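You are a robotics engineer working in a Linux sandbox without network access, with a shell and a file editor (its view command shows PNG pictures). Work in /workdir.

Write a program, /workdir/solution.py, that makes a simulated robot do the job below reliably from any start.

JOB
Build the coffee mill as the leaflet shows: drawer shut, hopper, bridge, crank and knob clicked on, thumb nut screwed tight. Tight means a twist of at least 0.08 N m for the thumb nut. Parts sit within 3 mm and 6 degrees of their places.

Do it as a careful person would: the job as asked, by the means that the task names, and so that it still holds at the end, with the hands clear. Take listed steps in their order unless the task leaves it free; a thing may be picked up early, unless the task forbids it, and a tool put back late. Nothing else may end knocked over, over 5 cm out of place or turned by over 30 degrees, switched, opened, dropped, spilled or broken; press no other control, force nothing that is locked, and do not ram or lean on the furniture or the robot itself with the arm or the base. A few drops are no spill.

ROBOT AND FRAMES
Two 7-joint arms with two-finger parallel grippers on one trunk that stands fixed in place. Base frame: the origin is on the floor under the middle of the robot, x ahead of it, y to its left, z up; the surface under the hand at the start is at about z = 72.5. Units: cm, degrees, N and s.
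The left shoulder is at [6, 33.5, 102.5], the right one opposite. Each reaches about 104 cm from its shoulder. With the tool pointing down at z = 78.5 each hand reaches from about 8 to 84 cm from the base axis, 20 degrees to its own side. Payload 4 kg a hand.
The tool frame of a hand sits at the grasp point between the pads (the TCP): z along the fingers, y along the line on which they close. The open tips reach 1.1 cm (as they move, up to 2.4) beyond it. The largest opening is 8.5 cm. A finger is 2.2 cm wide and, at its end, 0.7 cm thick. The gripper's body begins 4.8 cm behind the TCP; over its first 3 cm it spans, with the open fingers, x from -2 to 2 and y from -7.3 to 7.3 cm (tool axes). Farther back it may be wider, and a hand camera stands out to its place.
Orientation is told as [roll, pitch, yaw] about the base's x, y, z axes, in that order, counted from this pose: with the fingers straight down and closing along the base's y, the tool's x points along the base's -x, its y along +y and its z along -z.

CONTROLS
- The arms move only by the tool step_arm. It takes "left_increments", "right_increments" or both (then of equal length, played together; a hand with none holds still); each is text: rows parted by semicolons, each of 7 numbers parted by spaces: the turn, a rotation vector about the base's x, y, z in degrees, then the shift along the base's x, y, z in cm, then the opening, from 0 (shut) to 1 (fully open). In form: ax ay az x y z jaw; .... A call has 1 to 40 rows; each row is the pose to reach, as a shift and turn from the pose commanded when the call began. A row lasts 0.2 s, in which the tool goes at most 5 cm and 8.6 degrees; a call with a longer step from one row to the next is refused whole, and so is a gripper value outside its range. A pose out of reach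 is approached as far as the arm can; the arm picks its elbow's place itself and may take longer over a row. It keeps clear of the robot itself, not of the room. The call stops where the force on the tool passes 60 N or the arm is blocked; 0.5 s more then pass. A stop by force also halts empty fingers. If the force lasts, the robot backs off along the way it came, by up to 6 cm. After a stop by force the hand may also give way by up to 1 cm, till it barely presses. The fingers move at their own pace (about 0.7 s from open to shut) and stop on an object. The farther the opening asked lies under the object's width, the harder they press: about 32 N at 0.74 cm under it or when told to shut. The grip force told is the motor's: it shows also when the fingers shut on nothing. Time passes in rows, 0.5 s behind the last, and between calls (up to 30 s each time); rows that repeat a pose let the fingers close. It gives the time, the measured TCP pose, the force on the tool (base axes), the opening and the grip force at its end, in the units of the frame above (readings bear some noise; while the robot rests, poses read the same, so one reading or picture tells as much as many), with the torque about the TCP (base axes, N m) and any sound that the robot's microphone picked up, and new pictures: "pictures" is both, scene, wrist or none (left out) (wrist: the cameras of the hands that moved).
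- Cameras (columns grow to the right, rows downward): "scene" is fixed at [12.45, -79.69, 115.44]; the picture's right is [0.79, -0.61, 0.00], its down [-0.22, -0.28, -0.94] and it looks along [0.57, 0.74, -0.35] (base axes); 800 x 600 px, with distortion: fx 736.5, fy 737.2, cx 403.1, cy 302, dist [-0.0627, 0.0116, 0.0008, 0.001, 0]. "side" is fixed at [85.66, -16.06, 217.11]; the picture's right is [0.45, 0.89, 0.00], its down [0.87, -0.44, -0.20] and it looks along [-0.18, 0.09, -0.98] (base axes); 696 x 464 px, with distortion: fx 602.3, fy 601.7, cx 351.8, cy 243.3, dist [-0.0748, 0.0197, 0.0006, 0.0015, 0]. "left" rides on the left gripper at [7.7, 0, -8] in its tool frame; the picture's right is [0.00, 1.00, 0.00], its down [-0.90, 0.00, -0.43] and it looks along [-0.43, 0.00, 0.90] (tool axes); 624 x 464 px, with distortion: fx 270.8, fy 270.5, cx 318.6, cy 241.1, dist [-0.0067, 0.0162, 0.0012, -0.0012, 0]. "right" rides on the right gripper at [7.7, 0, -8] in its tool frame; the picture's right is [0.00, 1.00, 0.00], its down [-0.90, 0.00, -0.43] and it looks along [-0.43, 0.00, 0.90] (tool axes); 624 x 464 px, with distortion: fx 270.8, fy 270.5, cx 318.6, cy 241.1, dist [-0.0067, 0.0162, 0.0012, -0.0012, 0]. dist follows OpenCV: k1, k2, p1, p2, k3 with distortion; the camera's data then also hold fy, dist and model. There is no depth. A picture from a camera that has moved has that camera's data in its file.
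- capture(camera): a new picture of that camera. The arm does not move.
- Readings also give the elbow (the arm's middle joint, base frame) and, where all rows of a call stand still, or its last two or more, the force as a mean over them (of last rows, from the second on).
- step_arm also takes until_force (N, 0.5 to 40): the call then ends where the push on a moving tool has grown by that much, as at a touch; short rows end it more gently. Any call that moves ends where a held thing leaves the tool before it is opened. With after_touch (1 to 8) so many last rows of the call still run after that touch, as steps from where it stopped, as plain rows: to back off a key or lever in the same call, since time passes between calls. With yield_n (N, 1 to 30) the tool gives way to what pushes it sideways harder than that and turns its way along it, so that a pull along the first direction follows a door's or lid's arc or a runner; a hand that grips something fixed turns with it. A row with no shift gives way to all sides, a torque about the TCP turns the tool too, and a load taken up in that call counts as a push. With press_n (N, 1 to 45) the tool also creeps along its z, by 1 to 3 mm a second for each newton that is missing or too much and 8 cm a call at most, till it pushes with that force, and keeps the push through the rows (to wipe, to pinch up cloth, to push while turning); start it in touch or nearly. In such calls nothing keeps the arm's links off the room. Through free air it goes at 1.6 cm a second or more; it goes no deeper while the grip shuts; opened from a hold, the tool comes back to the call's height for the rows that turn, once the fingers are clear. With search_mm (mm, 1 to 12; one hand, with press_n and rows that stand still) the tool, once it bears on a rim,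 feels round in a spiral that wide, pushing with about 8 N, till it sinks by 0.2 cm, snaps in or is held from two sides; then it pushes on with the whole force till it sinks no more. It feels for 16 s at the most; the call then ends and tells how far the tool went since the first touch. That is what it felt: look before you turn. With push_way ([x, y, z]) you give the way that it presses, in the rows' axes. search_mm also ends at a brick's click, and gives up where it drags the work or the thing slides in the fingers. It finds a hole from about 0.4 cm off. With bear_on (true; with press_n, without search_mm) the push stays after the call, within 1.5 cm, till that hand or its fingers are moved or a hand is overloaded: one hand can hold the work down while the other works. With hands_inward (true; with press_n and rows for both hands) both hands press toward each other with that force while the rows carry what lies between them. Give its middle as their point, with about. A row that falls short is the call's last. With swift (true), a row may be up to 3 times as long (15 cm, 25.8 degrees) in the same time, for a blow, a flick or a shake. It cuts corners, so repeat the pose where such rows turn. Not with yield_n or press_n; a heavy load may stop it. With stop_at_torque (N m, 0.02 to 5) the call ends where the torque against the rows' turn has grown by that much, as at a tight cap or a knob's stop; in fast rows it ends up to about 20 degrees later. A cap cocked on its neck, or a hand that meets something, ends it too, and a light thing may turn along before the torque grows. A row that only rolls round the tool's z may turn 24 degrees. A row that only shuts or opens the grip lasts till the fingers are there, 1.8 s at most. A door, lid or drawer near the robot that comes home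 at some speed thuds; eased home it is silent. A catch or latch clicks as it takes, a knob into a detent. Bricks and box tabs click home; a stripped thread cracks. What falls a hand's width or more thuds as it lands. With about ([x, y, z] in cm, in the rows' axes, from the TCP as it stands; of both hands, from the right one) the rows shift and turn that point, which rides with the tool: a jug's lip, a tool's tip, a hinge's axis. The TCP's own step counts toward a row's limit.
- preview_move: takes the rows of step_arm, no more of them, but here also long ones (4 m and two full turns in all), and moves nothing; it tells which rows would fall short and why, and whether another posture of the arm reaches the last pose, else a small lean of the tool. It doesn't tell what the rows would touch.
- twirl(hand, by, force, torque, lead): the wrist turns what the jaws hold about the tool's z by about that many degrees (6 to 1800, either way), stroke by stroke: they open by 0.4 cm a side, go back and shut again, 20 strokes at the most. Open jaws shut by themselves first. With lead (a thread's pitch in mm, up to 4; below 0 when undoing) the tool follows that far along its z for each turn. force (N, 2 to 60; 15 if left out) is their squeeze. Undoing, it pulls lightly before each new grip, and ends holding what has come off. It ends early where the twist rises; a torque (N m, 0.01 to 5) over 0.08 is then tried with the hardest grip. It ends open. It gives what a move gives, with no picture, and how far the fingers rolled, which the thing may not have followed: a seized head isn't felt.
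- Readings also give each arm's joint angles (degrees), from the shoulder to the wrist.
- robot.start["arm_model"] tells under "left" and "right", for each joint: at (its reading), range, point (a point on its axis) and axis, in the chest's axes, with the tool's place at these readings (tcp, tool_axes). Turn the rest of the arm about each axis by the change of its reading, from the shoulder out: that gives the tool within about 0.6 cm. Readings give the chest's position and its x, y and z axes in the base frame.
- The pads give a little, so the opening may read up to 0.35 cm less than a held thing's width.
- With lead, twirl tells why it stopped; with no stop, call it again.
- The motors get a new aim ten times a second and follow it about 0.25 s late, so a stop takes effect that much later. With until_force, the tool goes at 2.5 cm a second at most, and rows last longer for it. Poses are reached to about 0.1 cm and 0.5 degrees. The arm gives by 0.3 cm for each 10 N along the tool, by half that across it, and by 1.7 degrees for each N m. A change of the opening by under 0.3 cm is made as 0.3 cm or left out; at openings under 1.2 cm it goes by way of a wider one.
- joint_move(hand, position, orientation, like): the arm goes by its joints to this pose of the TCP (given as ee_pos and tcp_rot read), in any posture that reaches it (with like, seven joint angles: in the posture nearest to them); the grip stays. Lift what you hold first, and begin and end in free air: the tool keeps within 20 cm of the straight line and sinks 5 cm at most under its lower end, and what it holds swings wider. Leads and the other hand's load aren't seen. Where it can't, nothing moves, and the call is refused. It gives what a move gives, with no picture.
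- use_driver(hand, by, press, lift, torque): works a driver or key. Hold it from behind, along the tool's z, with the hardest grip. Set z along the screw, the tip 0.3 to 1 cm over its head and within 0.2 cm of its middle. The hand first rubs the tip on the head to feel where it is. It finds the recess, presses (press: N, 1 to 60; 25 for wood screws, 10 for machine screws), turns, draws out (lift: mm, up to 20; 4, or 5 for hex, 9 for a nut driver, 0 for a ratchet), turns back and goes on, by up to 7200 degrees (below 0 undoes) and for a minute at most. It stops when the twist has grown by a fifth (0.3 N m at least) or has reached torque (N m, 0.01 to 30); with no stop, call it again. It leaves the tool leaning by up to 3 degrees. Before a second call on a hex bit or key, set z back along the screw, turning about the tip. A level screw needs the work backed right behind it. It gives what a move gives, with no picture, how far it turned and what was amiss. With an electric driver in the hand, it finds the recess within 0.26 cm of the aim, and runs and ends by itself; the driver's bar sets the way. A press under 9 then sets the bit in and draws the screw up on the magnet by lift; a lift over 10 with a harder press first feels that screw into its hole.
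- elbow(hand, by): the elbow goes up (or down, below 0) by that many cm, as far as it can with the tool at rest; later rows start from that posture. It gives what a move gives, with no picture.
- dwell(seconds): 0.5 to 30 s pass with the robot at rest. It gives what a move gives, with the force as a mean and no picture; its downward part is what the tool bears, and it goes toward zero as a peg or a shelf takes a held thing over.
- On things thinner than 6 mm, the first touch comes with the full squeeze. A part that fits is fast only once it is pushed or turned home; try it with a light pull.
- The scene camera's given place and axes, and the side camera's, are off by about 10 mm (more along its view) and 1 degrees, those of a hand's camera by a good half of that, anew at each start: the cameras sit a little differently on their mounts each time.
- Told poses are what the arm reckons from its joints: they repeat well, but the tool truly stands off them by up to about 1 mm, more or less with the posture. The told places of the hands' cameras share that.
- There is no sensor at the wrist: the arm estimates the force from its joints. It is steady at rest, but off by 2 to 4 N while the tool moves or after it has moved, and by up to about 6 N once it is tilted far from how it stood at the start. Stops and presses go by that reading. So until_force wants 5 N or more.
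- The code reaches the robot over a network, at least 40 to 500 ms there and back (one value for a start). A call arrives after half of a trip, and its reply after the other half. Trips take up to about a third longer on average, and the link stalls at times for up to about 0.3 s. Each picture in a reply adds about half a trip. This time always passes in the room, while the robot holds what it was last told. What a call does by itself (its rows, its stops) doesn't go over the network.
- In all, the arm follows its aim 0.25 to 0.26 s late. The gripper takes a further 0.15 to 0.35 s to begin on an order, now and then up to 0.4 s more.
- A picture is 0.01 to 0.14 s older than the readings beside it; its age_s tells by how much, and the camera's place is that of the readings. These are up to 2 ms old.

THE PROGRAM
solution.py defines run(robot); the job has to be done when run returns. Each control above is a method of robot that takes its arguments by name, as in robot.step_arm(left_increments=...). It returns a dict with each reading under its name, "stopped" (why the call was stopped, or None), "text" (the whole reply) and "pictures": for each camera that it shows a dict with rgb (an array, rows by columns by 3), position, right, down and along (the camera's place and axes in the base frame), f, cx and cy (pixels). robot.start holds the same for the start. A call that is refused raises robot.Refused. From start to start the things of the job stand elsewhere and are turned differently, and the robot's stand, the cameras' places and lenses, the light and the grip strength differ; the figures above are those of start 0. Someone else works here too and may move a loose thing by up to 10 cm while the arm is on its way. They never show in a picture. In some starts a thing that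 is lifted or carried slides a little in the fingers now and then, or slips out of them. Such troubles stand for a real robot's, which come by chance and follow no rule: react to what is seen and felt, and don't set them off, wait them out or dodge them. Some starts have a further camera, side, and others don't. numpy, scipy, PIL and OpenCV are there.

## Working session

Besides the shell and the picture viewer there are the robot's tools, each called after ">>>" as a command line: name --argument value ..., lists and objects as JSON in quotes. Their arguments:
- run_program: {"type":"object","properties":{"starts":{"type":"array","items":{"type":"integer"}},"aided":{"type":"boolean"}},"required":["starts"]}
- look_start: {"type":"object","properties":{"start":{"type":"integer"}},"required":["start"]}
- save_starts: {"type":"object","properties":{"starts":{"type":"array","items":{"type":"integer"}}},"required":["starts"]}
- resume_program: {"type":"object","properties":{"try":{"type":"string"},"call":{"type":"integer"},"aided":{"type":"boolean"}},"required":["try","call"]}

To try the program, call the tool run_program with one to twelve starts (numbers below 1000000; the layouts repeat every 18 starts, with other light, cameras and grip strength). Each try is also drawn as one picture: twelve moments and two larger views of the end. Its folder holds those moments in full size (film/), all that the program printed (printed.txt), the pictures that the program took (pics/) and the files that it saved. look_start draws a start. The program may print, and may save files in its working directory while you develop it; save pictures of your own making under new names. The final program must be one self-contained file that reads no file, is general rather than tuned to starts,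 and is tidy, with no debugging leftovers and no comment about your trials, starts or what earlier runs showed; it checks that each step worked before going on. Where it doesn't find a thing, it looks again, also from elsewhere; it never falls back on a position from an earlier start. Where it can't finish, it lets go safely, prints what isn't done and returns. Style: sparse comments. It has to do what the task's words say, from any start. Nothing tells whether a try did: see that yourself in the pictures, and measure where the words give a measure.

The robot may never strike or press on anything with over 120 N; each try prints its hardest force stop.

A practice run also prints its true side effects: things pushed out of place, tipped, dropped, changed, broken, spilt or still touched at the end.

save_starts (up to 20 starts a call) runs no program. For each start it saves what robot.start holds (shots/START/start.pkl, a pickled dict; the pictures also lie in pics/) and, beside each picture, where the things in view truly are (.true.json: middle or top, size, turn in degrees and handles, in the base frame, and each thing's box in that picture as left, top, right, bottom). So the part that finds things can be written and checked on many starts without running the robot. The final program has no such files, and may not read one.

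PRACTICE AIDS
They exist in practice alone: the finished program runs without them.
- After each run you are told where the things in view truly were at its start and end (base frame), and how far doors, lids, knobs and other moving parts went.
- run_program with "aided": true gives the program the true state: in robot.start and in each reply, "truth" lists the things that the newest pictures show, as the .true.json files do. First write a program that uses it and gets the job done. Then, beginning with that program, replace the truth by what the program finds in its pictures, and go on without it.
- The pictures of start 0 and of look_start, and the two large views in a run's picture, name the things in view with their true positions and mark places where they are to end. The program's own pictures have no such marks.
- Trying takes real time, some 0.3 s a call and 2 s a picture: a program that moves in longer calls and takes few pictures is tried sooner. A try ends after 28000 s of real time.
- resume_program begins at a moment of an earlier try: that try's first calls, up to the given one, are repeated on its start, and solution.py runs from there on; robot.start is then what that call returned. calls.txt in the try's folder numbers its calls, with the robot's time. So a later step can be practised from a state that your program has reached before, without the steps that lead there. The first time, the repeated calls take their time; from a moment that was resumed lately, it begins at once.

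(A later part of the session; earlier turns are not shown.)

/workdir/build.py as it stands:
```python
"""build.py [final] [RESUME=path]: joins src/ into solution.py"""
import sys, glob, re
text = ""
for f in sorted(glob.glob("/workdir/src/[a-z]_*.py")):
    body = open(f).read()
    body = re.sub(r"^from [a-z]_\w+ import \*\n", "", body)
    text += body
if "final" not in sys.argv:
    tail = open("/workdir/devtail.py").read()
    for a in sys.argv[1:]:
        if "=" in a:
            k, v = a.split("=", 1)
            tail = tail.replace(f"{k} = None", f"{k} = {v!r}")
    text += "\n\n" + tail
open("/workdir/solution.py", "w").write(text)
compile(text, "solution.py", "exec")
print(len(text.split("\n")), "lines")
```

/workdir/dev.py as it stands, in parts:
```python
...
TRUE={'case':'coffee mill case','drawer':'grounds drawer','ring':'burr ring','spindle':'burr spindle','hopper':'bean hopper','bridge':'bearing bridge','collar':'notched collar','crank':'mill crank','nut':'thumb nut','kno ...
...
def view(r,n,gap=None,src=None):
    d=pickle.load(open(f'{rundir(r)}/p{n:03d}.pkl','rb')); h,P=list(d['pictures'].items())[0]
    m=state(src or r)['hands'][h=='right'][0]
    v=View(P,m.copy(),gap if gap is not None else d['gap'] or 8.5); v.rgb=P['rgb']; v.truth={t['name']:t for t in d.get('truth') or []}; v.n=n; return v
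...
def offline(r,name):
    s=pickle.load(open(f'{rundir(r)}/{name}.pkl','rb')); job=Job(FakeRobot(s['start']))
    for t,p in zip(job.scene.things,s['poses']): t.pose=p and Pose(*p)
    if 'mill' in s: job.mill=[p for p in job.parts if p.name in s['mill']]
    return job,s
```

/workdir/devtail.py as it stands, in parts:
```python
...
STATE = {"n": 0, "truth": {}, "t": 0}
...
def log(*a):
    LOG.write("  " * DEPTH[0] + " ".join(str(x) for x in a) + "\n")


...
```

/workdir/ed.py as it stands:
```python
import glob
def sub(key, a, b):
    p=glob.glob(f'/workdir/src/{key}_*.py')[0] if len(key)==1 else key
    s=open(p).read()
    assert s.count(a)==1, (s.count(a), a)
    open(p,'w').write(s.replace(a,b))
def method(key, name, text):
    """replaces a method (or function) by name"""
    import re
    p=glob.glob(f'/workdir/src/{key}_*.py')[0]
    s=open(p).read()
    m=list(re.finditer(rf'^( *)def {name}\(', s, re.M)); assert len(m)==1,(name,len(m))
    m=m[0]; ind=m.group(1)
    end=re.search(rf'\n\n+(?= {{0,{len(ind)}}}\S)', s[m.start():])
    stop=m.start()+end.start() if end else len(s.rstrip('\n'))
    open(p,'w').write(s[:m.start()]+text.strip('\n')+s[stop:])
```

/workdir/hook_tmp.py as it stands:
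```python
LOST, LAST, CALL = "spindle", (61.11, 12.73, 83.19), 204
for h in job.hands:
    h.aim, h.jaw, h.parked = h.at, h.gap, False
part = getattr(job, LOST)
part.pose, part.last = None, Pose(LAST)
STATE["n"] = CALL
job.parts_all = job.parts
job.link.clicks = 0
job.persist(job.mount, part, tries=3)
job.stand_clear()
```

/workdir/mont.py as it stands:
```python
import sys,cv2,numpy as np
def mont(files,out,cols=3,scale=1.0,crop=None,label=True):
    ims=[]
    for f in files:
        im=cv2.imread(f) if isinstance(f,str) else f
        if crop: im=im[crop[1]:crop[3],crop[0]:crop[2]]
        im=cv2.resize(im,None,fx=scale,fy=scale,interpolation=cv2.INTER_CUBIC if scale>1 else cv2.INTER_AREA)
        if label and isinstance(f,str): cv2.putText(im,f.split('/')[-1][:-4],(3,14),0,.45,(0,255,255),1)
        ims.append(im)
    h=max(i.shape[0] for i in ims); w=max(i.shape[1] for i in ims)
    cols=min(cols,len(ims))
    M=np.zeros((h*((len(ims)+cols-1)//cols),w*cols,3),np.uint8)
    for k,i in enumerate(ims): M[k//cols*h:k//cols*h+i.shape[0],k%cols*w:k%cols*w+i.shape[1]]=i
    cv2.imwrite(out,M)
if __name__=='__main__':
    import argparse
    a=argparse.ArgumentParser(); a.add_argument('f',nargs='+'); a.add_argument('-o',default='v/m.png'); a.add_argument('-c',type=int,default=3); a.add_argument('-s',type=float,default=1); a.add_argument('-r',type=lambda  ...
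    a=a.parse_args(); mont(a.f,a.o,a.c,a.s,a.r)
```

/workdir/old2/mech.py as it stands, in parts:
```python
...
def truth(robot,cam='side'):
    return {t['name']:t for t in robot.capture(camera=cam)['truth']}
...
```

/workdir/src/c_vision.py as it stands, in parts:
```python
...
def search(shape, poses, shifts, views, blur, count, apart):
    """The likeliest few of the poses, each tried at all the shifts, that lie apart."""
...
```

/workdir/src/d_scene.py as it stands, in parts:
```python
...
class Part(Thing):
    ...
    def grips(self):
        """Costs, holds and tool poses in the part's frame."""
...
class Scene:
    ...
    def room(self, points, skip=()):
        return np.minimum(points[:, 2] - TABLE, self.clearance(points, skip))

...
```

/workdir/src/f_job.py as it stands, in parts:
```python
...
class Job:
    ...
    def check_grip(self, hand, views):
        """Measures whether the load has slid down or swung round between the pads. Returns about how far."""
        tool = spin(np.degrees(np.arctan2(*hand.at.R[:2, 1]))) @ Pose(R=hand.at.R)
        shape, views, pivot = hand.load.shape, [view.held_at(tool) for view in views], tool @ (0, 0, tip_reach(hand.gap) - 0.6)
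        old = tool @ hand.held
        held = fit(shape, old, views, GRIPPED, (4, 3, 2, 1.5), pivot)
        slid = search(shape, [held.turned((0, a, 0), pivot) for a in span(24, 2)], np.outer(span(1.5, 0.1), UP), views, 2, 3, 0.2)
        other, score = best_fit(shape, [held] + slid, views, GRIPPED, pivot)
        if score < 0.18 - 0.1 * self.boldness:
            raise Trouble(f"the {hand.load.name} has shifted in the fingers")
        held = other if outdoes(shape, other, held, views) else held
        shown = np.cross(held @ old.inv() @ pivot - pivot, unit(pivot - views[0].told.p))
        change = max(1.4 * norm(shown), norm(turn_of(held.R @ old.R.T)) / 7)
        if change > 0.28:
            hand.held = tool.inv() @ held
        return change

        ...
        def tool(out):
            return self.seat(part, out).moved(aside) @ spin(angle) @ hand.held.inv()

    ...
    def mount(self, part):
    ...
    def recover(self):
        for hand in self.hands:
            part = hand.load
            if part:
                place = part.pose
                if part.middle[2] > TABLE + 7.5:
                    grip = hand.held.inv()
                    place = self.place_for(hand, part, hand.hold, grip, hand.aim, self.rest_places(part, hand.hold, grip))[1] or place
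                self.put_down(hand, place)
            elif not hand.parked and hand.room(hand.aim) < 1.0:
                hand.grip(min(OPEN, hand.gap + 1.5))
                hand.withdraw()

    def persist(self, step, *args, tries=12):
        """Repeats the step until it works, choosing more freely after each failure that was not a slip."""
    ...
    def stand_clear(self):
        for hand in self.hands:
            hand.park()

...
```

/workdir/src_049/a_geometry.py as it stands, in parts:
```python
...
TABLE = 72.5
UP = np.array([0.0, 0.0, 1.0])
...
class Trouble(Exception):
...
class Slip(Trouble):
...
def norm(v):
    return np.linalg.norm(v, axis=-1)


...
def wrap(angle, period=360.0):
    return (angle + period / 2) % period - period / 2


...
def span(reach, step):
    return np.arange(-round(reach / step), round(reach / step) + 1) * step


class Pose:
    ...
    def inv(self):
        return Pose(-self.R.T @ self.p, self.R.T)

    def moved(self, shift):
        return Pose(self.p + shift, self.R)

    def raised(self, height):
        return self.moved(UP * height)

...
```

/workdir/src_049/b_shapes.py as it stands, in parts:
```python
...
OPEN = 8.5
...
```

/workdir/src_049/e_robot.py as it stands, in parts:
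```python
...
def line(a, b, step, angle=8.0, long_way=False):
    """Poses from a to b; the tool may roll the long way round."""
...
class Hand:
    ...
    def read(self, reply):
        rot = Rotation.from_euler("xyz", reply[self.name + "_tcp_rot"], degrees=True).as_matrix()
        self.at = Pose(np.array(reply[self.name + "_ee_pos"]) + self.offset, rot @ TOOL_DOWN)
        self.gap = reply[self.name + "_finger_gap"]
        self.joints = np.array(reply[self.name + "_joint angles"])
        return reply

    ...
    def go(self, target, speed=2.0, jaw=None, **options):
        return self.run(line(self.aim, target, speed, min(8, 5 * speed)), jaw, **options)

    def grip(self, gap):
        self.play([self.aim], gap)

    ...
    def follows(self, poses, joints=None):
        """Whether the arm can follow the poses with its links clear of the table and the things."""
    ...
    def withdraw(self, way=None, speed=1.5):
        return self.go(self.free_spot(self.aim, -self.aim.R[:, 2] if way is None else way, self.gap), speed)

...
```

View /workdir/m1.png

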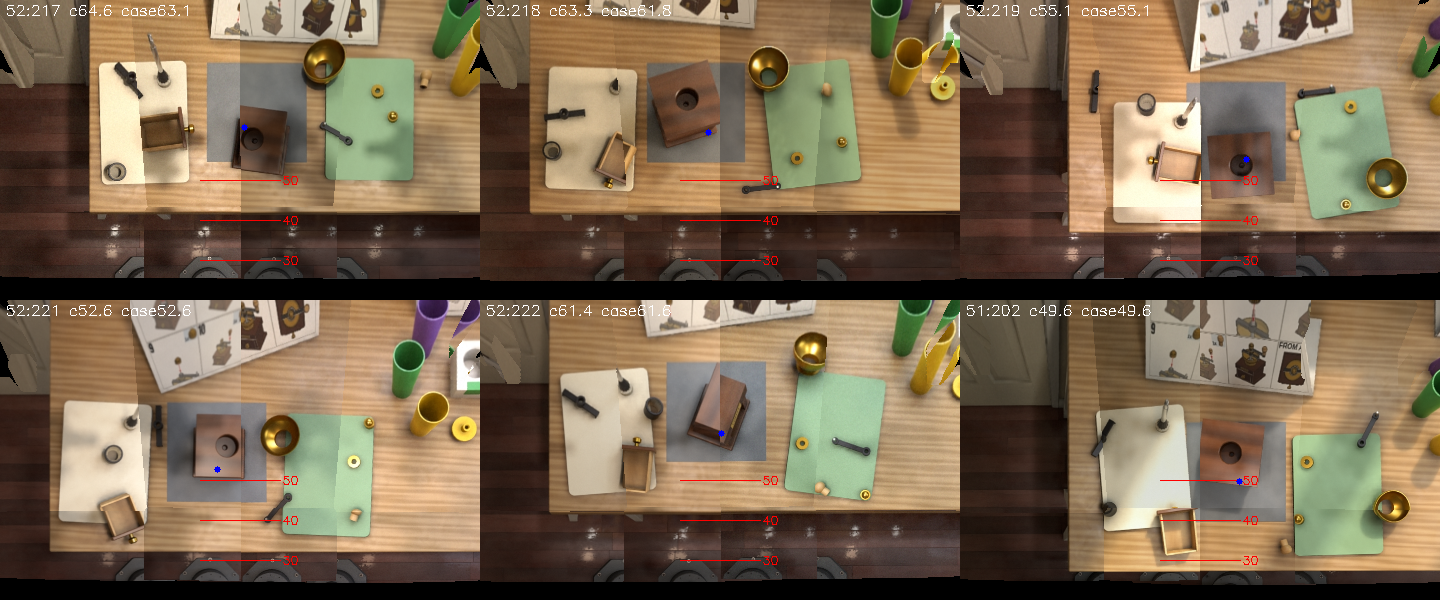

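```bash
cd /workdir && grep -n -B12 -A12 "REFUSED" runs/052_start219/log.txt | grep -v "best_fit\|capture" | cut -c1-200; echo; sed -n '/STATE bridge/,/did not get hold/p' runs/052_start221/log.txt | grep -v "capture" | cut -c1-200 | tail -14;  sed -n '/mount: the fingers did not get hold/,/< find/p' runs/052_start221/log.txt | tail -1 | cut -c1-200
```

```text
740-      > measure left crank
741-        #347 step_arm left 14  t=692.8 [55.0, -11.86, 98.2] [-0.1, 0.1, 14.8] F [-1.5, 0.2, 0.4] gap 8.51 
743-        #349 step_arm left 14  t=696.5 [55.55, -12.19, 98.19] [0.2, -0.1, 115.2] F [1.4, 0.4, -0.8] gap 8.51 
745-        > follow_mill [V348 V350]
747-        < follow_mill 0.25 case <55.19 -11.67 72.50 y-89.8 t0.0> cpu 0.5
749-      < measure 0.13 pose <55.16 -11.72 86.98 y-89.7 t0.3> seat <55.14 -11.76 86.85 y-89.8 t0.0> ERR [-0.01, 0.02, 0.07] tilt 0/0 cpu 0.9
750-    < turn_crank   cpu 0.9
751-    #351 step_arm left 1  t=698.2 [53.15, -12.2, 101.43] [0.2, -0.1, 115.1] F [-0.4, -1.8, -1.2] gap 8.51 
752:    #352 joint_move {} REFUSED it found no way there; nothing moved
753-  ! screw_nut: joint_move was refused: it found no way there; nothing moved
754-! mount: joint_move was refused: it found no way there; nothing moved
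755-> recover
756-< recover   cpu 0.0
757-> mount nut
758-  > stand_clear
759-    #353 step_arm left 1  t=699.1 [53.14, -12.2, 101.47] [0.3, -0.1, 115.1] F [0.2, -0.5, -0.5] gap 8.51 
760-    #354 joint_move left   t=705.5 [35.98, 41.98, 105.49] [-0.1, 0.2, 70.1] F [4.2, -0.2, 2.0] gap 8.51 
761-  < stand_clear   cpu 0.0
762-  #355 step_arm right 9  t=708.7 [49.5, -10.24, 97.5] [0.1, 0.2, -15.0] F [0.5, 3.5, -1.0] gap 8.47 
764-  #357 step_arm right 17  t=713.0 [59.6, -7.37, 97.42] [0.1, -0.1, -135.1] F [3.3, 1.7, 1.5] gap 8.47 

      > inspect left bridge <63.29 20.29 72.45 y-178.4 t1.1>
        #202 step_arm left 11  t=381.9 [62.3, 20.09, 83.58] [0.2, -0.1, 15.2] F [-0.8, 1.1, -0.4] gap 8.52 
        #204 step_arm left 16  t=385.8 [63.93, 19.66, 83.65] [-0.1, 0.1, 134.9] F [-1.4, 2.1, -1.4] gap 8.52 
        best_fit <63.32 20.32 72.45 y-178.8 t1.1> 0.64
      < inspect [<63.32 20.30 72.50 y-178.8 t0.0> 0.64] pose <63.29 20.29 72.45 y-178.4 t1.1> cpu 1.1
    < find  pose <63.32 20.30 72.50 y-178.8 t0.0> ERR [0.02, -0.0, 0.04] tilt 0/0 cpu 1.1
    > plan left bridge seat_places
    < plan [left bridge H2.14 <0.00 0.00 3.30 y0.0 t180.0> <52.69 5.71 84.40 y-88.9 t0.0>] pose <63.32 20.30 72.50 y-178.8 t0.0> cpu 0.1
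    > pick left bridge H2.14 <0.00 0.00 3.30 y0.0 t180.0>
      #206 step_arm left 1  t=388.3 [63.93, 19.66, 83.66] [-0.1, 0.1, 134.8] F [-1.2, 2.1, -1.6] gap 3.96 
      #207 step_arm left 18  t=392.6 [63.26, 20.3, 80.78] [0.1, -0.2, 1.1] F [-1.6, 0.9, -0.3] gap 3.96 
      #209 step_arm left 7 [('until_force', 8)] t=395.4 [63.25, 20.42, 75.92] [-0.1, 0.2, 1.1] F [-1.8, 1.1, 4.2] gap 3.96 
      #210 step_arm left 1  t=396.8 [63.34, 20.24, 76.07] [-0.3, 0.1, 1.6] F [-1.2, -1.6, 5.0] gap 0.0 
    ! pick: the fingers did not get hold of the bridge
    < find  pose <57.82 19.49 72.50 y3.1 t0.0> ERR [0.02, -0.01, 0.04] tilt 0/0 cpu 19.7
```

```bash
cd /workdir && python - <<'E'
from ed import *
method('e','park','''
    def let_go(self):
        """Opens the fingers where they are, first lowering anything that is still caught between them."""
        below = list(itertools.takewhile(lambda pose: self.room(pose) > 1.5, (self.aim.raised(-d) for d in np.arange(0.5, 30, 0.5))))
        if below and self.gap > self.jaw + 0.1:
            self.go(below[-1], 0.5, until_force=6)
        self.grip(min(OPEN, self.gap + 1.5))
        self.withdraw()

    def park(self):
        if self.parked:
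            return
        for way in (UP, (-0.6, 0, 0.8), (-0.9, 0, 0.4)):
            high = self.aim.moved(np.multiply(way, max(0, TABLE + 29 - self.aim.p[2]) / way[2]))
            if self.follows(line(self.aim, high, 4)):
                break
        for _ in range(4):
            self.go(high, 4.5)
            try:
                self.read(self.link("joint_move", hand=self.name, position=[36.0, 42.0 * self.side, TABLE + 33],
                                    orientation=[0.0, 0.0, 70.0 * self.side], like=[-55.0, 20.0, -55.0, 100.0, 15.0, 75.0, 110.0]))
            except Trouble:
                high = high.moved((-2, 6 * self.side, 2))
            else:
                self.aim, self.parked = self.at, True
                return
        raise Trouble(f"the {self.name} hand cannot get out of the way")
''')
sub('f','''            elif not hand.parked and hand.room(hand.aim) < 1.0:
                hand.grip(min(OPEN, hand.gap + 1.5))
                hand.withdraw()
''','''            elif not hand.parked and (hand.jaw == 0 or hand.room(hand.aim) < 1.0):
                hand.let_go()
''')
E
cat > hook_lost.py <<'E'
for h in job.hands:
    h.aim, h.jaw, h.parked = h.at, h.gap, abs(abs(h.at.p[1]) - 42) + abs(h.at.p[0] - 36) < 0.5
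    if h.name == SHUT:
        h.jaw = 0
part = getattr(job, LOST)
part.pose, part.last = None, Pose(LAST)
STATE["n"] = CALL
job.link.clicks = 0
def first(part, tried=[], job=job):
    if not tried:
        tried.append(1)
        raise Slip("replayed")
    job.mount(part)
job.persist(first, part, tries=4)
job.stand_clear()
E
(echo 'LOST, LAST, CALL, SHUT = "drawer", (46.6, 8.76, 74.6), 97, "left"'; cat hook_lost.py) > hook_tmp.py
python build.py RESUME=/workdir/runs/052_start217/state_drawer.pkl HOOK=/workdir/hook_tmp.py
```

```text
1736 lines
```

>>> resume_program --try "052_start217" --call 97 --aided true

```text
start 217: the program ran to its end; ended at 380 s after 53 calls; force stops 0; side effects: none; picture: runs/053_start217/film.png
truly, at the start (base frame, cm): coffee mill case middle [58.3, -4.9, 76.6], turned 82.0 degrees; grounds drawer middle [61.2, 17.8, 75.5], turned 8.0 degrees; burr ring middle [51.9, 31.5, 74.8], turned 178.0 degrees; burr spindle middle [74.3, 19.0, 79.1], turned -88.0 degrees; notched collar middle [71.5, -34.2, 73.7], turned 150.0 degrees; bean hopper middle [76.7, -20.1, 75.1], turned -180.0 degrees; bearing bridge middle [73.9, 28.0, 74.3], turned 42.0 degrees; mill crank middle [61.4, -23.8, 74.4], turned 61.0 degrees; thumb nut middle [65.3, -37.9, 74.2], turned -9.0 degrees; crank knob middle [74.6, -45.8, 73.7], turned -86.0 degrees; cream prep board middle [64.1, 24.3, 73.4], turned -88.0 degrees; green prep board middle [65.1, -32.1, 72.9], turned -91.0 degrees
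truly, at the end (base frame, cm): coffee mill case middle [63.6, -1.1, 76.6], turned -90.0 degrees; grounds drawer middle [60.9, -1.2, 75.9], turned -90.0 degrees; burr ring middle [51.9, 31.5, 74.8], turned 178.0 degrees; burr spindle middle [74.3, 19.0, 79.1], turned -88.0 degrees; notched collar middle [71.5, -34.2, 73.7], turned 150.0 degrees; bean hopper middle [76.7, -20.1, 75.1], turned -180.0 degrees; bearing bridge middle [73.9, 28.0, 74.3], turned 42.0 degrees; mill crank middle [61.4, -23.8, 74.4], turned 61.0 degrees; thumb nut middle [65.3, -37.9, 74.2], turned -9.0 degrees; crank knob middle [74.6, -45.8, 73.7], turned -86.0 degrees; green prep board middle [65.1, -32.1, 72.9], turned -91.0 degrees
Trouble: replayed.
calls 150 t 380.2 cpu 22
```

```bash
cd /workdir && head -8 runs/053_start217/log.txt | cut -c1-200; grep "< find\|< plan\|thud" runs/053_start217/log.txt | cut -c1-200; python sm.py 52:218 52:219 52:221 52:222 52:224 | cut -c1-200; python build.py
```

```text
> recover
  #98 step_arm left 1 [('until_force', 6)] t=242.6 [48.22, 8.76, 77.3] [0.1, 0.3, -179.9] F [0.4, -0.5, -0.3] gap 0.4 STOP stopped in row 1 (left hand): the force on the tool changed by as much as was
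  #99 step_arm left 1  t=244.0 [48.24, 8.76, 77.3] [0.1, 0.2, -179.9] F [1.3, -0.5, 0.1] gap 1.88 
  #100 step_arm left 1  t=245.0 [48.21, 8.73, 78.29] [0.1, 0.2, -179.9] F [0.6, 0.5, -1.1] gap 1.88 
< recover   cpu 0.0
> recover
< recover   cpu 0.0
STATE drawer at call 100
    < find  pose <47.06 5.25 72.50 y-90.2 t0.0> ERR [0.11, -0.05, -0.03] tilt 0/0 cpu 17.3
    < plan [left drawer H7.4 <0.00 1.60 2.70 y0.0 t180.0> <51.26 -1.26 73.70 y-89.9 t0.0>] pose <47.06 5.25 72.50 y-90.2 t0.0> cpu 0.0
== 052_start218
  253 .18 CG collar moved [0.0 0.0 0.0] turned [0.0 0.0 0.0] ERR [-0.04 0.38 0.07] tilt 0/0 NOM [-0.04 0.38 0.07] tilt 0/0
  276 .06 CG crank moved [0.0 0.0 0.0] turned [0.0 0.0 0.0] ERR [-0.01 0.34 0.05] tilt 0/0 NOM [-0.01 0.34 0.05] tilt 0/0
  366 .29 CG knob moved [-0.04 -0.01 -0.01] turned [-0.01 -2.01 -0.02] ERR [-0.03 0.28 0.02] tilt 2/2 NOM [-0.03 0.3 0.06] tilt 0/2
== 052_start219
  269 ! pick: the crank has moved
  352 #352 joint_move {} REFUSED it found no way there; nothing moved
  352 ! screw_nut: joint_move was refused: it found no way there; nothing moved
  428 .53 CG knob moved [0.18 -0.08 -0.08] turned [0.03 -3.74 0.1] ERR [0.14 0.03 0.13] tilt 4/2 NOM [0.22 0.07 -0.06] tilt 0/2
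== 052_start221
  152 .29 CG spindle moved [-0.07 0.01 -0.03] turned [0.03 -2.05 0.0] ERR [0.08 -0.04 -0.29] tilt 2/0 NOM [0.05 -0.1 -0.31] tilt 0/0
  210 ! pick: the fingers did not get hold of the bridge
  301 ! insert: the crank slipped out of the fingers
== 052_start222
== 052_start224
1736 lines
```

>>> run_program --starts '[225,226,227,228,229,230,231]' --aided true

```text
start 225: the program ran to its end; ended at 933 s after 401 calls; force stops 0; side effects: none; picture: runs/054_start225/film.png
truly, at the start (base frame, cm): coffee mill case middle [56.7, -8.1, 76.6], turned 13.0 degrees; grounds drawer middle [51.9, 14.8, 75.5], turned -122.0 degrees; burr ring middle [60.3, 29.0, 74.5], turned 34.0 degrees; burr spindle middle [69.7, 8.6, 79.1], turned -103.0 degrees; notched collar middle [61.8, -36.2, 73.7], turned -138.0 degrees; bean hopper middle [70.5, -27.6, 75.3], turned -172.0 degrees; bearing bridge middle [73.7, 18.4, 74.3], turned -146.0 degrees; mill crank middle [70.3, -39.7, 74.4], turned -167.0 degrees; thumb nut middle [41.4, -28.3, 73.4], turned -29.0 degrees; crank knob middle [49.2, -29.3, 74.5], turned -46.0 degrees; green prep board middle [59.7, -31.5, 72.9], turned -77.0 degrees; cream prep board middle [61.2, 16.2, 73.4], turned -103.0 degrees
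truly, at the end (base frame, cm): coffee mill case middle [59.5, -6.1, 76.6], turned -90.0 degrees; grounds drawer middle [56.8, -6.2, 75.9], turned -90.0 degrees; burr ring middle [59.2, -6.1, 80.2], turned 76.0 degrees; burr spindle middle [59.2, -6.1, 83.5], turned -63.0 degrees; notched collar middle [59.2, -6.1, 86.5], turned -167.0 degrees; bean hopper middle [59.2, -6.1, 82.7], turned -119.0 degrees; bearing bridge middle [59.2, -6.1, 85.1], turned -89.0 degrees; mill crank middle [59.3, -10.0, 88.0], turned -89.0 degrees; thumb nut middle [59.2, -6.2, 89.1], turned -93.0 degrees; crank knob middle [59.4, -14.0, 89.6], turned -47.0 degrees; green prep board middle [59.7, -31.5, 72.9], turned -77.0 degrees
The coffee mill is built.
calls 401 t 933.3 cpu 108

start 226: the program ran to its end; ended at 1208 s after 490 calls; force stops 0; side effects: none; picture: runs/054_start226/film.png
truly, at the start (base frame, cm): coffee mill case middle [53.5, -10.7, 76.6], turned 120.0 degrees; grounds drawer middle [67.2, 22.6, 75.5], turned -95.0 degrees; burr ring middle [37.1, 22.0, 74.8], turned -20.0 degrees; burr spindle middle [61.4, 11.3, 79.1], turned -92.0 degrees; notched collar middle [43.9, -26.3, 73.7], turned 96.0 degrees; bean hopper middle [63.1, -43.6, 75.3], turned -31.0 degrees; bearing bridge middle [49.9, 22.1, 74.3], turned 163.0 degrees; mill crank middle [57.5, -23.7, 74.4], turned 3.0 degrees; thumb nut middle [68.6, -26.2, 73.8], turned 82.0 degrees; crank knob middle [38.9, -39.3, 74.5], turned 121.0 degrees; cream prep board middle [51.6, 17.1, 73.4], turned -92.0 degrees; green prep board middle [53.0, -34.9, 72.9], turned -87.0 degrees; yellow beaker middle [63.5, -60.0, 76.9], turned -90.0 degrees
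truly, at the end (base frame, cm): coffee mill case middle [52.8, -4.3, 76.6], turned -90.0 degrees; grounds drawer middle [50.0, -4.3, 75.9], turned -90.0 degrees; burr ring middle [52.5, -4.3, 80.2], turned 25.0 degrees; burr spindle middle [52.4, -4.3, 83.5], turned -51.0 degrees; notched collar middle [52.5, -4.3, 86.5], turned -114.0 degrees; bean hopper middle [52.5, -4.3, 82.7], turned 35.0 degrees; bearing bridge middle [52.5, -4.3, 85.1], turned -89.0 degrees; mill crank middle [52.3, -8.2, 88.0], turned -91.0 degrees; thumb nut middle [52.4, -4.4, 89.1], turned 127.0 degrees; crank knob middle [52.2, -12.2, 89.6], turned 142.0 degrees; green prep board middle [53.0, -34.9, 72.9], turned -87.0 degrees; yellow beaker middle [63.5, -60.0, 76.9], turned -90.0 degrees; cream prep board middle [51.6, 17.1, 73.4], turned -92.0 degrees
Trouble: the drawer has moved.
Trouble: the collar slipped out of the fingers.
Trouble: the knob slipped out of the fingers.
The coffee mill is built.
calls 490 t 1207.8 cpu 140

start 227: the program ran to its end; ended at 1086 s after 417 calls; force stops 0; side effects: none; picture: runs/054_start227/film.png
truly, at the start (base frame, cm): coffee mill case middle [63.2, -2.6, 76.6], turned 44.0 degrees; grounds drawer middle [44.5, 17.6, 75.5], turned -143.0 degrees; burr ring middle [48.4, 34.2, 74.8], turned 38.0 degrees; burr spindle middle [68.8, 19.1, 79.1], turned -89.0 degrees; notched collar middle [42.0, -35.2, 73.7], turned -138.0 degrees; bean hopper middle [64.9, -21.3, 75.3], turned -126.0 degrees; bearing bridge middle [59.4, 27.0, 74.3], turned 26.0 degrees; mill crank middle [71.9, -35.0, 74.1], turned -121.0 degrees; thumb nut middle [49.0, -21.0, 74.2], turned -160.0 degrees; crank knob middle [48.1,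 -29.1, 74.5], turned -125.0 degrees; cream prep board middle [58.8, 24.4, 73.4], turned -89.0 degrees; green prep board middle [56.6, -29.7, 72.9], turned -97.0 degrees
truly, at the end (base frame, cm): coffee mill case middle [58.2, -3.9, 76.6], turned -90.0 degrees; grounds drawer middle [55.5, -4.0, 75.9], turned -90.0 degrees; burr ring middle [57.9, -4.0, 80.2], turned 100.0 degrees; burr spindle middle [57.9, -4.0, 83.5], turned -29.0 degrees; notched collar middle [57.9, -4.0, 86.5], turned -77.0 degrees; bean hopper middle [57.9, -3.9, 82.7], turned -176.0 degrees; bearing bridge middle [57.9, -3.9, 85.1], turned 91.0 degrees; mill crank middle [57.9, -7.8, 88.0], turned -90.0 degrees; thumb nut middle [57.9, -4.1, 89.1], turned 178.0 degrees; crank knob middle [57.8, -11.9, 89.6], turned -49.0 degrees; green prep board middle [56.6, -29.7, 72.9], turned -97.0 degrees; cream prep board middle [58.8, 24.4, 73.4], turned -89.0 degrees; yellow beaker middle [68.5, -50.0, 76.9], turned -90.0 degrees
Trouble: the fingers did not get hold of the crank.
The coffee mill is built.
calls 417 t 1086.2 cpu 108

start 228: the program ran to its end; ended at 998 s after 409 calls; force stops 0; side effects: none; picture: runs/054_start228/film.png
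truly, at the start (base frame, cm): coffee mill case middle [60.9, 13.0, 76.6], turned 88.0 degrees; grounds drawer middle [43.7, 30.9, 75.5], turned 59.0 degrees; burr ring middle [46.6, 43.1, 74.8], turned 162.0 degrees; burr spindle middle [59.2, 30.4, 79.1], turned -88.0 degrees; notched collar middle [48.5, -27.9, 72.9], turned -90.0 degrees; bean hopper middle [63.9, -5.1, 75.3], turned 176.0 degrees; bearing bridge middle [62.7, 43.7, 74.0], turned 0.0 degrees; mill crank middle [52.9, -12.0, 74.4], turned 159.0 degrees; thumb nut middle [54.9, -22.3, 74.2], turned 135.0 degrees; crank knob middle [43.8, -10.9, 74.5], turned 119.0 degrees; green prep board middle [51.9, -12.6, 72.9], turned -99.0 degrees; cream prep board middle [49.0, 35.6, 73.4], turned -88.0 degrees; yellow beaker middle [63.5, -40.0, 76.9], turned -90.0 degrees; green beaker middle [73.0, -35.5, 76.9], turned -90.0 degrees
truly, at the end (base frame, cm): coffee mill case middle [51.1, 8.3, 76.6], turned -90.0 degrees; grounds drawer middle [48.4, 8.3, 75.9], turned -90.0 degrees; burr ring middle [50.9, 8.3, 80.2], turned -169.0 degrees; burr spindle middle [50.8, 8.3, 83.5], turned -58.0 degrees; notched collar middle [50.9, 8.3, 86.5], turned -94.0 degrees; bean hopper middle [50.8, 8.3, 82.7], turned 137.0 degrees; bearing bridge middle [50.8, 8.3, 85.1], turned -89.0 degrees; mill crank middle [50.7, 4.4, 88.0], turned -92.0 degrees; thumb nut middle [50.9, 8.2, 89.1], turned 85.0 degrees; crank knob middle [50.6, 0.4, 89.6], turned -59.0 degrees; cream prep board middle [49.0, 35.6, 73.4], turned -88.0 degrees; yellow beaker middle [63.5, -40.0, 76.9], turned -90.0 degrees; yellow beaker lid middle [62.5, -50.5, 73.5], turned -90.0 degrees
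The coffee mill is built.
calls 409 t 997.6 cpu 111

start 229: the program ran to its end; ended at 1062 s after 438 calls; force stops 0; side effects: none; picture: runs/054_start229/film.png
truly, at the start (base frame, cm): coffee mill case middle [54.4, 0.1, 76.6], turned 22.0 degrees; grounds drawer middle [47.4, 20.5, 75.5], turned -100.0 degrees; burr ring middle [56.4, 37.1, 74.8], turned -71.0 degrees; burr spindle middle [57.0, 23.4, 79.1], turned -86.0 degrees; notched collar middle [62.7, -32.8, 73.4], turned 109.0 degrees; bean hopper middle [59.5, -16.3, 75.3], turned -34.0 degrees; bearing bridge middle [47.5, 35.5, 74.0], turned 116.0 degrees; mill crank middle [38.5, -36.0, 74.1], turned -99.0 degrees; thumb nut middle [38.2, -14.1, 74.2], turned -152.0 degrees; crank knob middle [57.0, -35.6, 73.7], turned -87.0 degrees; cream prep board middle [46.7, 28.2, 73.4], turned -86.0 degrees; green prep board middle [46.0, -23.2, 72.9], turned -86.0 degrees
truly, at the end (base frame, cm): coffee mill case middle [50.0, 1.0, 76.6], turned -89.0 degrees; grounds drawer middle [47.3, 0.9, 75.9], turned -89.0 degrees; burr ring middle [49.6, 1.0, 80.2], turned -21.0 degrees; burr spindle middle [49.7, 1.0, 83.5], turned -101.0 degrees; notched collar middle [49.7, 1.0, 86.5], turned 88.0 degrees; bean hopper middle [49.7, 1.0, 82.7], turned -94.0 degrees; bearing bridge middle [49.7, 1.0, 85.1], turned 91.0 degrees; mill crank middle [49.8, -2.9, 88.0], turned -87.0 degrees; thumb nut middle [49.7, 0.9, 89.1], turned 126.0 degrees; crank knob middle [50.0, -6.9, 89.6], turned -138.0 degrees; cream prep board middle [46.7, 28.2, 73.4], turned -86.0 degrees; yellow beaker middle [58.5, -50.0, 76.9], turned -90.0 degrees; green prep board middle [46.0, -23.2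, 72.9], turned -86.0 degrees; yellow beaker lid middle [57.5, -60.5, 73.5], turned -90.0 degrees; green beaker middle [68.0, -45.5, 76.9], turned -90.0 degrees
Trouble: the crank has moved.
The coffee mill is built.
calls 438 t 1062.4 cpu 124

start 230: the program ran to its end; ended at 1257 s after 563 calls; force stops 0; side effects: none; picture: runs/054_start230/film.png
truly, at the start (base frame, cm): coffee mill case middle [61.5, 3.4, 76.6], turned -165.0 degrees; grounds drawer middle [40.5, 15.1, 75.5], turned 73.0 degrees; burr ring middle [49.3, 27.7, 74.8], turned 102.0 degrees; burr spindle middle [61.3, 19.7, 79.1], turned -89.0 degrees; notched collar middle [50.5, -35.9, 73.7], turned 47.0 degrees; bean hopper middle [65.2, -27.9, 75.3], turned -146.0 degrees; bearing bridge middle [66.8, 24.6, 74.0], turned 103.0 degrees; mill crank middle [36.8, -13.0, 73.6], turned 12.0 degrees; thumb nut middle [39.2, -37.3, 73.8], turned 146.0 degrees; crank knob middle [44.1, -26.2, 74.5], turned -105.0 degrees; cream prep board middle [51.2, 24.9, 73.4], turned -89.0 degrees; green prep board middle [55.2, -28.1, 72.9], turned -89.0 degrees
truly, at the end (base frame, cm): coffee mill case middle [53.7, -0.4, 76.6], turned -89.0 degrees; grounds drawer middle [51.0, -0.6, 75.9], turned -89.0 degrees; burr ring middle [53.4, -0.5, 80.2], turned 166.0 degrees; burr spindle middle [53.4, -0.5, 83.5], turned -26.0 degrees; notched collar middle [53.4, -0.5, 86.5], turned 163.0 degrees; bean hopper middle [53.4, -0.5, 82.7], turned 92.0 degrees; bearing bridge middle [53.4, -0.5, 85.1], turned 92.0 degrees; mill crank middle [53.4, -4.4, 88.0], turned -90.0 degrees; thumb nut middle [53.4, -0.6, 89.1], turned 87.0 degrees; crank knob middle [53.3, -8.4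, 89.6], turned -50.0 degrees; cream prep board middle [51.2, 24.9, 73.4], turned -89.0 degrees; green prep board middle [55.2, -28.1, 72.9], turned -89.0 degrees; yellow beaker middle [63.5, -50.0, 76.9], turned -90.0 degrees
Trouble: the case has moved.
Trouble: the hopper slipped out of the fingers.
Trouble: the collar slipped out of the fingers.
Trouble: the fingers did not get hold of the collar.
Trouble: the collar slipped out of the fingers.
Trouble: the crank slipped out of the fingers.
Trouble: the crank slipped out of the fingers.
The coffee mill is built.
calls 563 t 1256.6 cpu 171

start 231: the program ran to its end; ended at 1444 s after 610 calls; force stops 0; side effects: none; picture: runs/054_start231/film.png
truly, at the start (base frame, cm): coffee mill case middle [73.5, 16.2, 76.6], turned -179.0 degrees; grounds drawer middle [55.6, 24.9, 75.3], turned -102.0 degrees; burr ring middle [74.3, 40.1, 74.8], turned 77.0 degrees; burr spindle middle [72.5, 32.0, 79.1], turned -90.0 degrees; notched collar middle [74.9, -23.7, 73.7], turned -103.0 degrees; bean hopper middle [77.5, -11.1, 75.1], turned 63.0 degrees; bearing bridge middle [49.8, 49.9, 74.0], turned 158.0 degrees; mill crank middle [62.2, -15.5, 74.4], turned 81.0 degrees; thumb nut middle [49.9, -11.3, 74.2], turned -27.0 degrees; crank knob middle [56.7, -22.2, 74.5], turned 37.0 degrees; cream prep board middle [62.5, 37.5, 73.4], turned -90.0 degrees; green prep board middle [62.4, -20.0, 72.9], turned -85.0 degrees
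truly, at the end (base frame, cm): coffee mill case middle [61.4, 2.7, 76.6], turned -90.0 degrees; grounds drawer middle [58.7, 2.7, 75.9], turned -90.0 degrees; burr ring middle [61.1, 2.7, 80.2], turned 106.0 degrees; burr spindle middle [61.1, 2.7, 83.5], turned 55.0 degrees; notched collar middle [61.1, 2.7, 86.5], turned -23.0 degrees; bean hopper middle [61.1, 2.7, 82.7], turned 147.0 degrees; bearing bridge middle [61.1, 2.7, 85.1], turned 90.0 degrees; mill crank middle [61.0, -1.2, 88.0], turned -92.0 degrees; thumb nut middle [61.1, 2.6, 89.1], turned -94.0 degrees; crank knob middle [60.8, -5.2, 89.6], turned -58.0 degrees; cream prep board middle [62.5, 37.5, 73.4], turned -90.0 degrees
Trouble: the left hand found no free way.
Trouble: the ring slipped out of the fingers.
Trouble: the spindle slipped out of the fingers.
The coffee mill is built.
calls 610 t 1443.6 cpu 255
```

```bash
cd /workdir; python sm.py 54 | cut -c1-170; grep -B8 -A14 "found no free way" runs/054_start231/log.txt | grep -v "capture\|best_fit" | cut -c1-200 | head -40
```

```text
== 054_start225
  181 .13 CG hopper moved [0.0 0.0 0.0] turned [0.0 0.0 0.0] ERR [-0.01 -0.29 -0.04] tilt 0/1 NOM [-0.01 -0.29 -0.04] tilt 0/1
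  315 .42 CG nut moved [-0.0 -0.01 0.02] turned [0.0 2.96 0.0] ERR [-0.03 -0.17 -0.02] tilt 3/0 NOM [-0.02 -0.16 0.0] tilt 0/0
== 054_start226
  91 ! pick: the drawer has moved
  184 .34 CG spindle moved [-0.17 0.08 1.58] turned [-0.16 -4.14 -0.0] ERR [-0.56 -0.59 0.34] tilt 4/16 NOM [-0.61 -0.77 1.92] tilt 0/16
  188 .68 CG spindle moved [-0.77 0.0 0.24] turned [0.06 -11.73 0.04] ERR [-0.07 0.07 0.09] tilt 12/11 NOM [-0.55 -0.51 0.39] tilt 0/11
  217 .66 CG hopper moved [0.04 0.01 0.73] turned [-0.1 -0.97 0.09] ERR [0.06 0.13 -0.14] tilt 1/1 NOM [0.13 0.09 0.59] tilt 0/1
  289 ! insert: the collar slipped out of the fingers
  428 ! insert: the knob slipped out of the fingers
== 054_start227
  273 ! pick: the fingers did not get hold of the crank
== 054_start228
== 054_start229
  256 .40 CG collar moved [0.02 -0.05 -0.12] turned [0.01 2.79 0.0] ERR [-0.24 -0.03 0.14] tilt 3/1 NOM [-0.2 -0.01 0.02] tilt 0/1
  272 ! pick: the crank has moved
  338 .50 CG nut moved [-0.01 -0.03 -0.03] turned [-0.01 3.52 0.0] ERR [-0.27 0.04 0.12] tilt 4/3 NOM [-0.25 0.06 0.09] tilt 0/3
  #341 step_arm right 3  2.3  the right tool went since the first touch: [-0.67 0.26 -0.29]
== 054_start230
  68 ! pick: the case has moved
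  189 ! insert: the hopper slipped out of the fingers
  #290 step_arm right 14  t=560.9  0.0 STOP stopped in row 14 (right hand): the held thing left the tool; the commanded pose is now the measured one hea
  290 ! insert: the collar slipped out of the fingers
  318 ! pick: the fingers did not get hold of the collar
  #338 step_arm right 12  t=658.8  0.0 STOP stopped in row 5 (right hand): the held thing left the tool; the commanded pose is now the measured one hear
  338 ! insert: the collar slipped out of the fingers
  387 ! insert: the crank slipped out of the fingers
  413 ! put_down: the crank slipped out of the fingers
== 054_start231
  95 .43 CG drawer moved [-0.24 -0.01 1.01] turned [0.12 16.98 0.0] ERR [-0.72 0.0 0.49] tilt 17/0 NOM [-0.47 -0.0 1.5] tilt 0/0
  99 .78 CG drawer moved [-0.02 -0.0 -1.03] turned [0.08 19.48 0.02] ERR [-0.42 0.07 1.19] tilt 19/5 NOM [-0.72 0.06 0.21] tilt 1/5
  101 ! insert: the left hand found no free way
  160 ! insert: the ring slipped out of the fingers
  210 ! insert: the spindle slipped out of the fingers
  386 .89 CG hopper moved [-0.13 -0.07 0.53] turned [-0.21 6.2 0.57] ERR [0.21 -0.25 -0.3] tilt 6/6 NOM [0.26 -0.39 0.23] tilt 0/6
  390 .01 CG hopper moved [0.0 0.0 0.0] turned [0.0 0.0 0.0] ERR [0.23 -0.26 -0.29] tilt 0/3 NOM [0.23 -0.26 -0.29] tilt 0/3
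  465 .26 CG collar moved [0.0 0.0 0.0] turned [0.0 0.0 0.0] ERR [0.06 -0.08 -0.0] tilt 0/2 NOM [0.06 -0.08 -0.0] tilt 0/2
  577 .15 CG knob moved [0.0 0.0 0.0] turned [0.0 0.0 0.0] ERR [0.13 -0.29 0.04] tilt 0/1 NOM [0.13 -0.29 0.04] tilt 0/1
      > check_grip left [V97 V99]
      < check_grip 2.78 CG drawer moved [-0.02, -0.0, -1.03] turned [0.08, 19.48, 0.02] ERR [-0.42, 0.07, 1.19] tilt 19/5 NOM [-0.72, 0.06, 0.21] tilt 1/5 cpu 0.7
      > follow_mill [V97 V99] 0.50
      < follow_mill 0.00 case <60.93 2.67 72.50 y-90.2 t0.0> cpu 0.0
      #100 step_arm left 8  t=225.2 [46.82, 12.59, 78.73] [0.1, -36.1, 179.7] F [4.2, 1.4, 3.9] gap 7.39 
    ! insert: the left hand found no free way
  ! fetch: the left hand found no free way
! mount: the left hand found no free way
> recover
  > put_down left <52.65 25.88 73.16 y-102.4 t6.8>
    #102 step_arm left 9  t=227.9 [55.02, 25.0, 77.87] [-8.7, -37.4, 173.5] F [1.0, -2.4, 2.5] gap 7.39 
    #103 step_arm left 6 [('until_force', 7)] t=229.8 [55.04, 25.1, 76.8] [-9.0, -37.4, 173.9] F [3.5, 0.6, 1.8] gap 7.39 STOP stopped in row 6 (left hand): the force on the tool changed by as much as
    #104 step_arm left 1  t=231.1 [54.98, 25.02, 76.77] [-8.4, -37.9, 173.6] F [4.5, -0.5, -0.2] gap 8.48 
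    #105 step_arm left 3  t=232.3 [57.32, 24.09, 79.86] [-8.3, -37.9, 173.5] F [1.0, 0.2, -1.3] gap 8.48 
  < put_down   cpu 0.1
< recover   cpu 0.1
> mount drawer
  > stand_clear
    #106 step_arm left 6  t=234.2 [41.17, 24.08, 101.35] [-8.4, -37.6, 173.5] F [4.0, 0.2, -1.9] gap 8.48 
    #107 joint_move left   t=241.8 [36.0, 41.98, 105.51] [0.0, 0.1, 69.8] F [1.0, 0.9, -1.0] gap 8.48 
  < stand_clear   cpu 0.0
  #108 step_arm left 12  t=245.1 [55.3, 1.07, 97.41] [0.0, -0.1, 15.3] F [1.3, -0.2, -0.7] gap 8.48 
```

```bash
cd /workdir && cat > an_grip.py <<'E'
from dev import *
import re, f_job
def cases():
    for d in sorted(glob.glob('/workdir/runs/0[345]*')):
        r=d.split('/')[-1]; 
        if int(r[:3])<36 or not glob.glob(d+'/state_drawer.pkl'): continue
        key=r[:3]+':'+r.split('start')[1]; first=False
        for l in open(d+'/log.txt'):
            m=re.search(r'> pick (\w+) (\w+) H(\S+) <(\S+) (\S+) (\S+) y(\S+) t(\S+)>',l)
            if m: pick=m.groups(); first=True
            m=re.search(r'> check_grip \w+ \[V(\d+) V(\d+)\]',l)
            if m: ns=[int(x) for x in m.groups()]
            m=re.search(r'< check_grip .*NOM \[(\S+), (\S+), (\S+)\] tilt (\d+)/(\d+)',l)
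            if m and first:
                first=False
                v=[float(x) for x in m.groups()]
                if v[2]>0.45 or abs(v[3]-v[4])>5: yield key,pick,ns,v
def run(key,pick,ns):
    job,_=offline(key,'state_drawer'); hand=job.hands[pick[0]=='right']; part=getattr(job,pick[1])
    p=np.array(pick[3:6],float); yaw,tilt=float(pick[6]),float(pick[7])
    c=[(norm(g.p-p)+abs(g.tilt-tilt)/10+(abs(wrap(g.yaw-yaw))/100 if tilt<179 else 0),k,h,g) for k,(_,h,g) in enumerate(part.grips())]
    best=min(c)[0]; out=None
    views=[view(key,n) for n in ns]
    c=[x for x in c if x[0]<best+0.02]
    _,_,hold,grip=min(c,key=lambda x:abs(wrap((views[-1].tool@x[3].inv()).yaw-job.case.pose.yaw,part.period or 1))+(views[-1].tool@x[3].inv()).tilt)
    hand.load,hand.hold,hand.held,hand.at,hand.gap=part,hold,grip.inv(),views[-1].tool,hold.width
    try: ch=job.check_grip(hand,views)
    except Trouble as e: return 'trouble'
    t=views[-1].truth.get(TRUE[part.name]) or views[0].truth.get(TRUE[part.name])
    if not t: return 'no truth'
    pose=hand.at@hand.held
    return f"{ch:.2f} err {pose@part.shape.middle-t['centre']} tilt {pose.tilt:.0f}/{t['tilt']}"
for key,pick,ns,v in cases():
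    print(key,pick[1],'nom',v[:3],run(key,pick,ns))
E
OMP_NUM_THREADS=1 python an_grip.py > g0.txt; python - <<'E'
from ed import *
sub('f','np.outer(span(1.5, 0.1), UP), views, 2, 3, 0.2)','np.outer(span(1.8, 0.1) - 0.6, UP), views, 2, 5, 0.3)')
E
OMP_NUM_THREADS=1 python an_grip.py > g1.txt; paste -d'|' g0.txt <(sed 's/.*\] \([0-9.]* err\)/\1/' g1.txt) | cut -c1-190
```

```text
042:82 collar nom [-0.04, 0.07, -0.02] 0.42 err [-0.02  0.04 -0.26] tilt 3/12|0.42 err [-0.02  0.04 -0.26] tilt 3/12
046:91 knob nom [-0.08, 0.12, 0.04] 0.90 err [-0.12  0.05  0.12] tilt 6/7|0.90 err [-0.12  0.05  0.12] tilt 6/7
046:92 collar nom [-0.06, -0.17, 0.01] 0.08 err [-0.06 -0.17  0.01] tilt 0/180|0.08 err [-0.06 -0.17  0.01] tilt 0/180
046:96 hopper nom [0.16, 0.2, 0.19] 0.66 err [ 0.12  0.27 -0.36] tilt 5/8|0.67 err [ 0.13  0.26 -0.37] tilt 5/8
047:105 hopper nom [0.18, 0.07, 0.27] 0.76 err [ 0.09  0.24 -0.21] tilt 5/6|0.76 err [ 0.09  0.24 -0.21] tilt 5/6
048:108 drawer nom [0.1, 0.11, 1.43] 1.48 err [ 0.1   0.11 -0.19] tilt 0/0|1.48 err [ 0.1   0.11 -0.19] tilt 0/0
048:108 knob nom [0.01, 0.02, -0.06] 0.28 err [-0.01  0.    0.11] tilt 2/8|0.28 err [-0.01  0.    0.11] tilt 2/8
048:109 hopper nom [0.09, -0.18, 0.17] 1.30 err [-0.04  0.01 -0.44] tilt 9/8|0.98 err [-0.02 -0.07 -0.31] tilt 7/8
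048:115 hopper nom [-0.34, 0.14, -0.01] 1.53 err [-0.24 -0.11 -0.06] tilt 11/10|1.53 err [-0.24 -0.11 -0.05] tilt 11/10
054:226 spindle nom [-0.61, -0.77, 1.92] 1.33 err [-0.54 -0.57  0.3 ] tilt 4/16|1.62 err [-0.52 -0.54 -0.03] tilt 5/16
054:226 hopper nom [0.13, 0.09, 0.59] 0.66 err [ 0.06  0.13 -0.15] tilt 1/1|0.66 err [ 0.06  0.13 -0.15] tilt 1/1
054:226 nut nom [0.06, 0.03, 0.06] 0.12 err [0.06 0.03 0.06] tilt 0/6|0.12 err [0.06 0.03 0.06] tilt 0/6
054:230 collar nom [0.07, -0.15, 0.05] 0.08 err [ 0.07 -0.15  0.05] tilt 0/179|0.08 err [ 0.07 -0.15  0.05] tilt 0/179
054:231 drawer nom [-0.47, -0.0, 1.5] 1.42 err [-0.47 -0.   -0.12] tilt 2/0|1.61 err [-0.43 -0.   -0.2 ] tilt 0/0
054:231 hopper nom [0.26, -0.39, 0.23] 0.90 err [ 0.2  -0.26 -0.3 ] tilt 6/6|0.87 err [ 0.21 -0.25 -0.3 ] tilt 6/6
```

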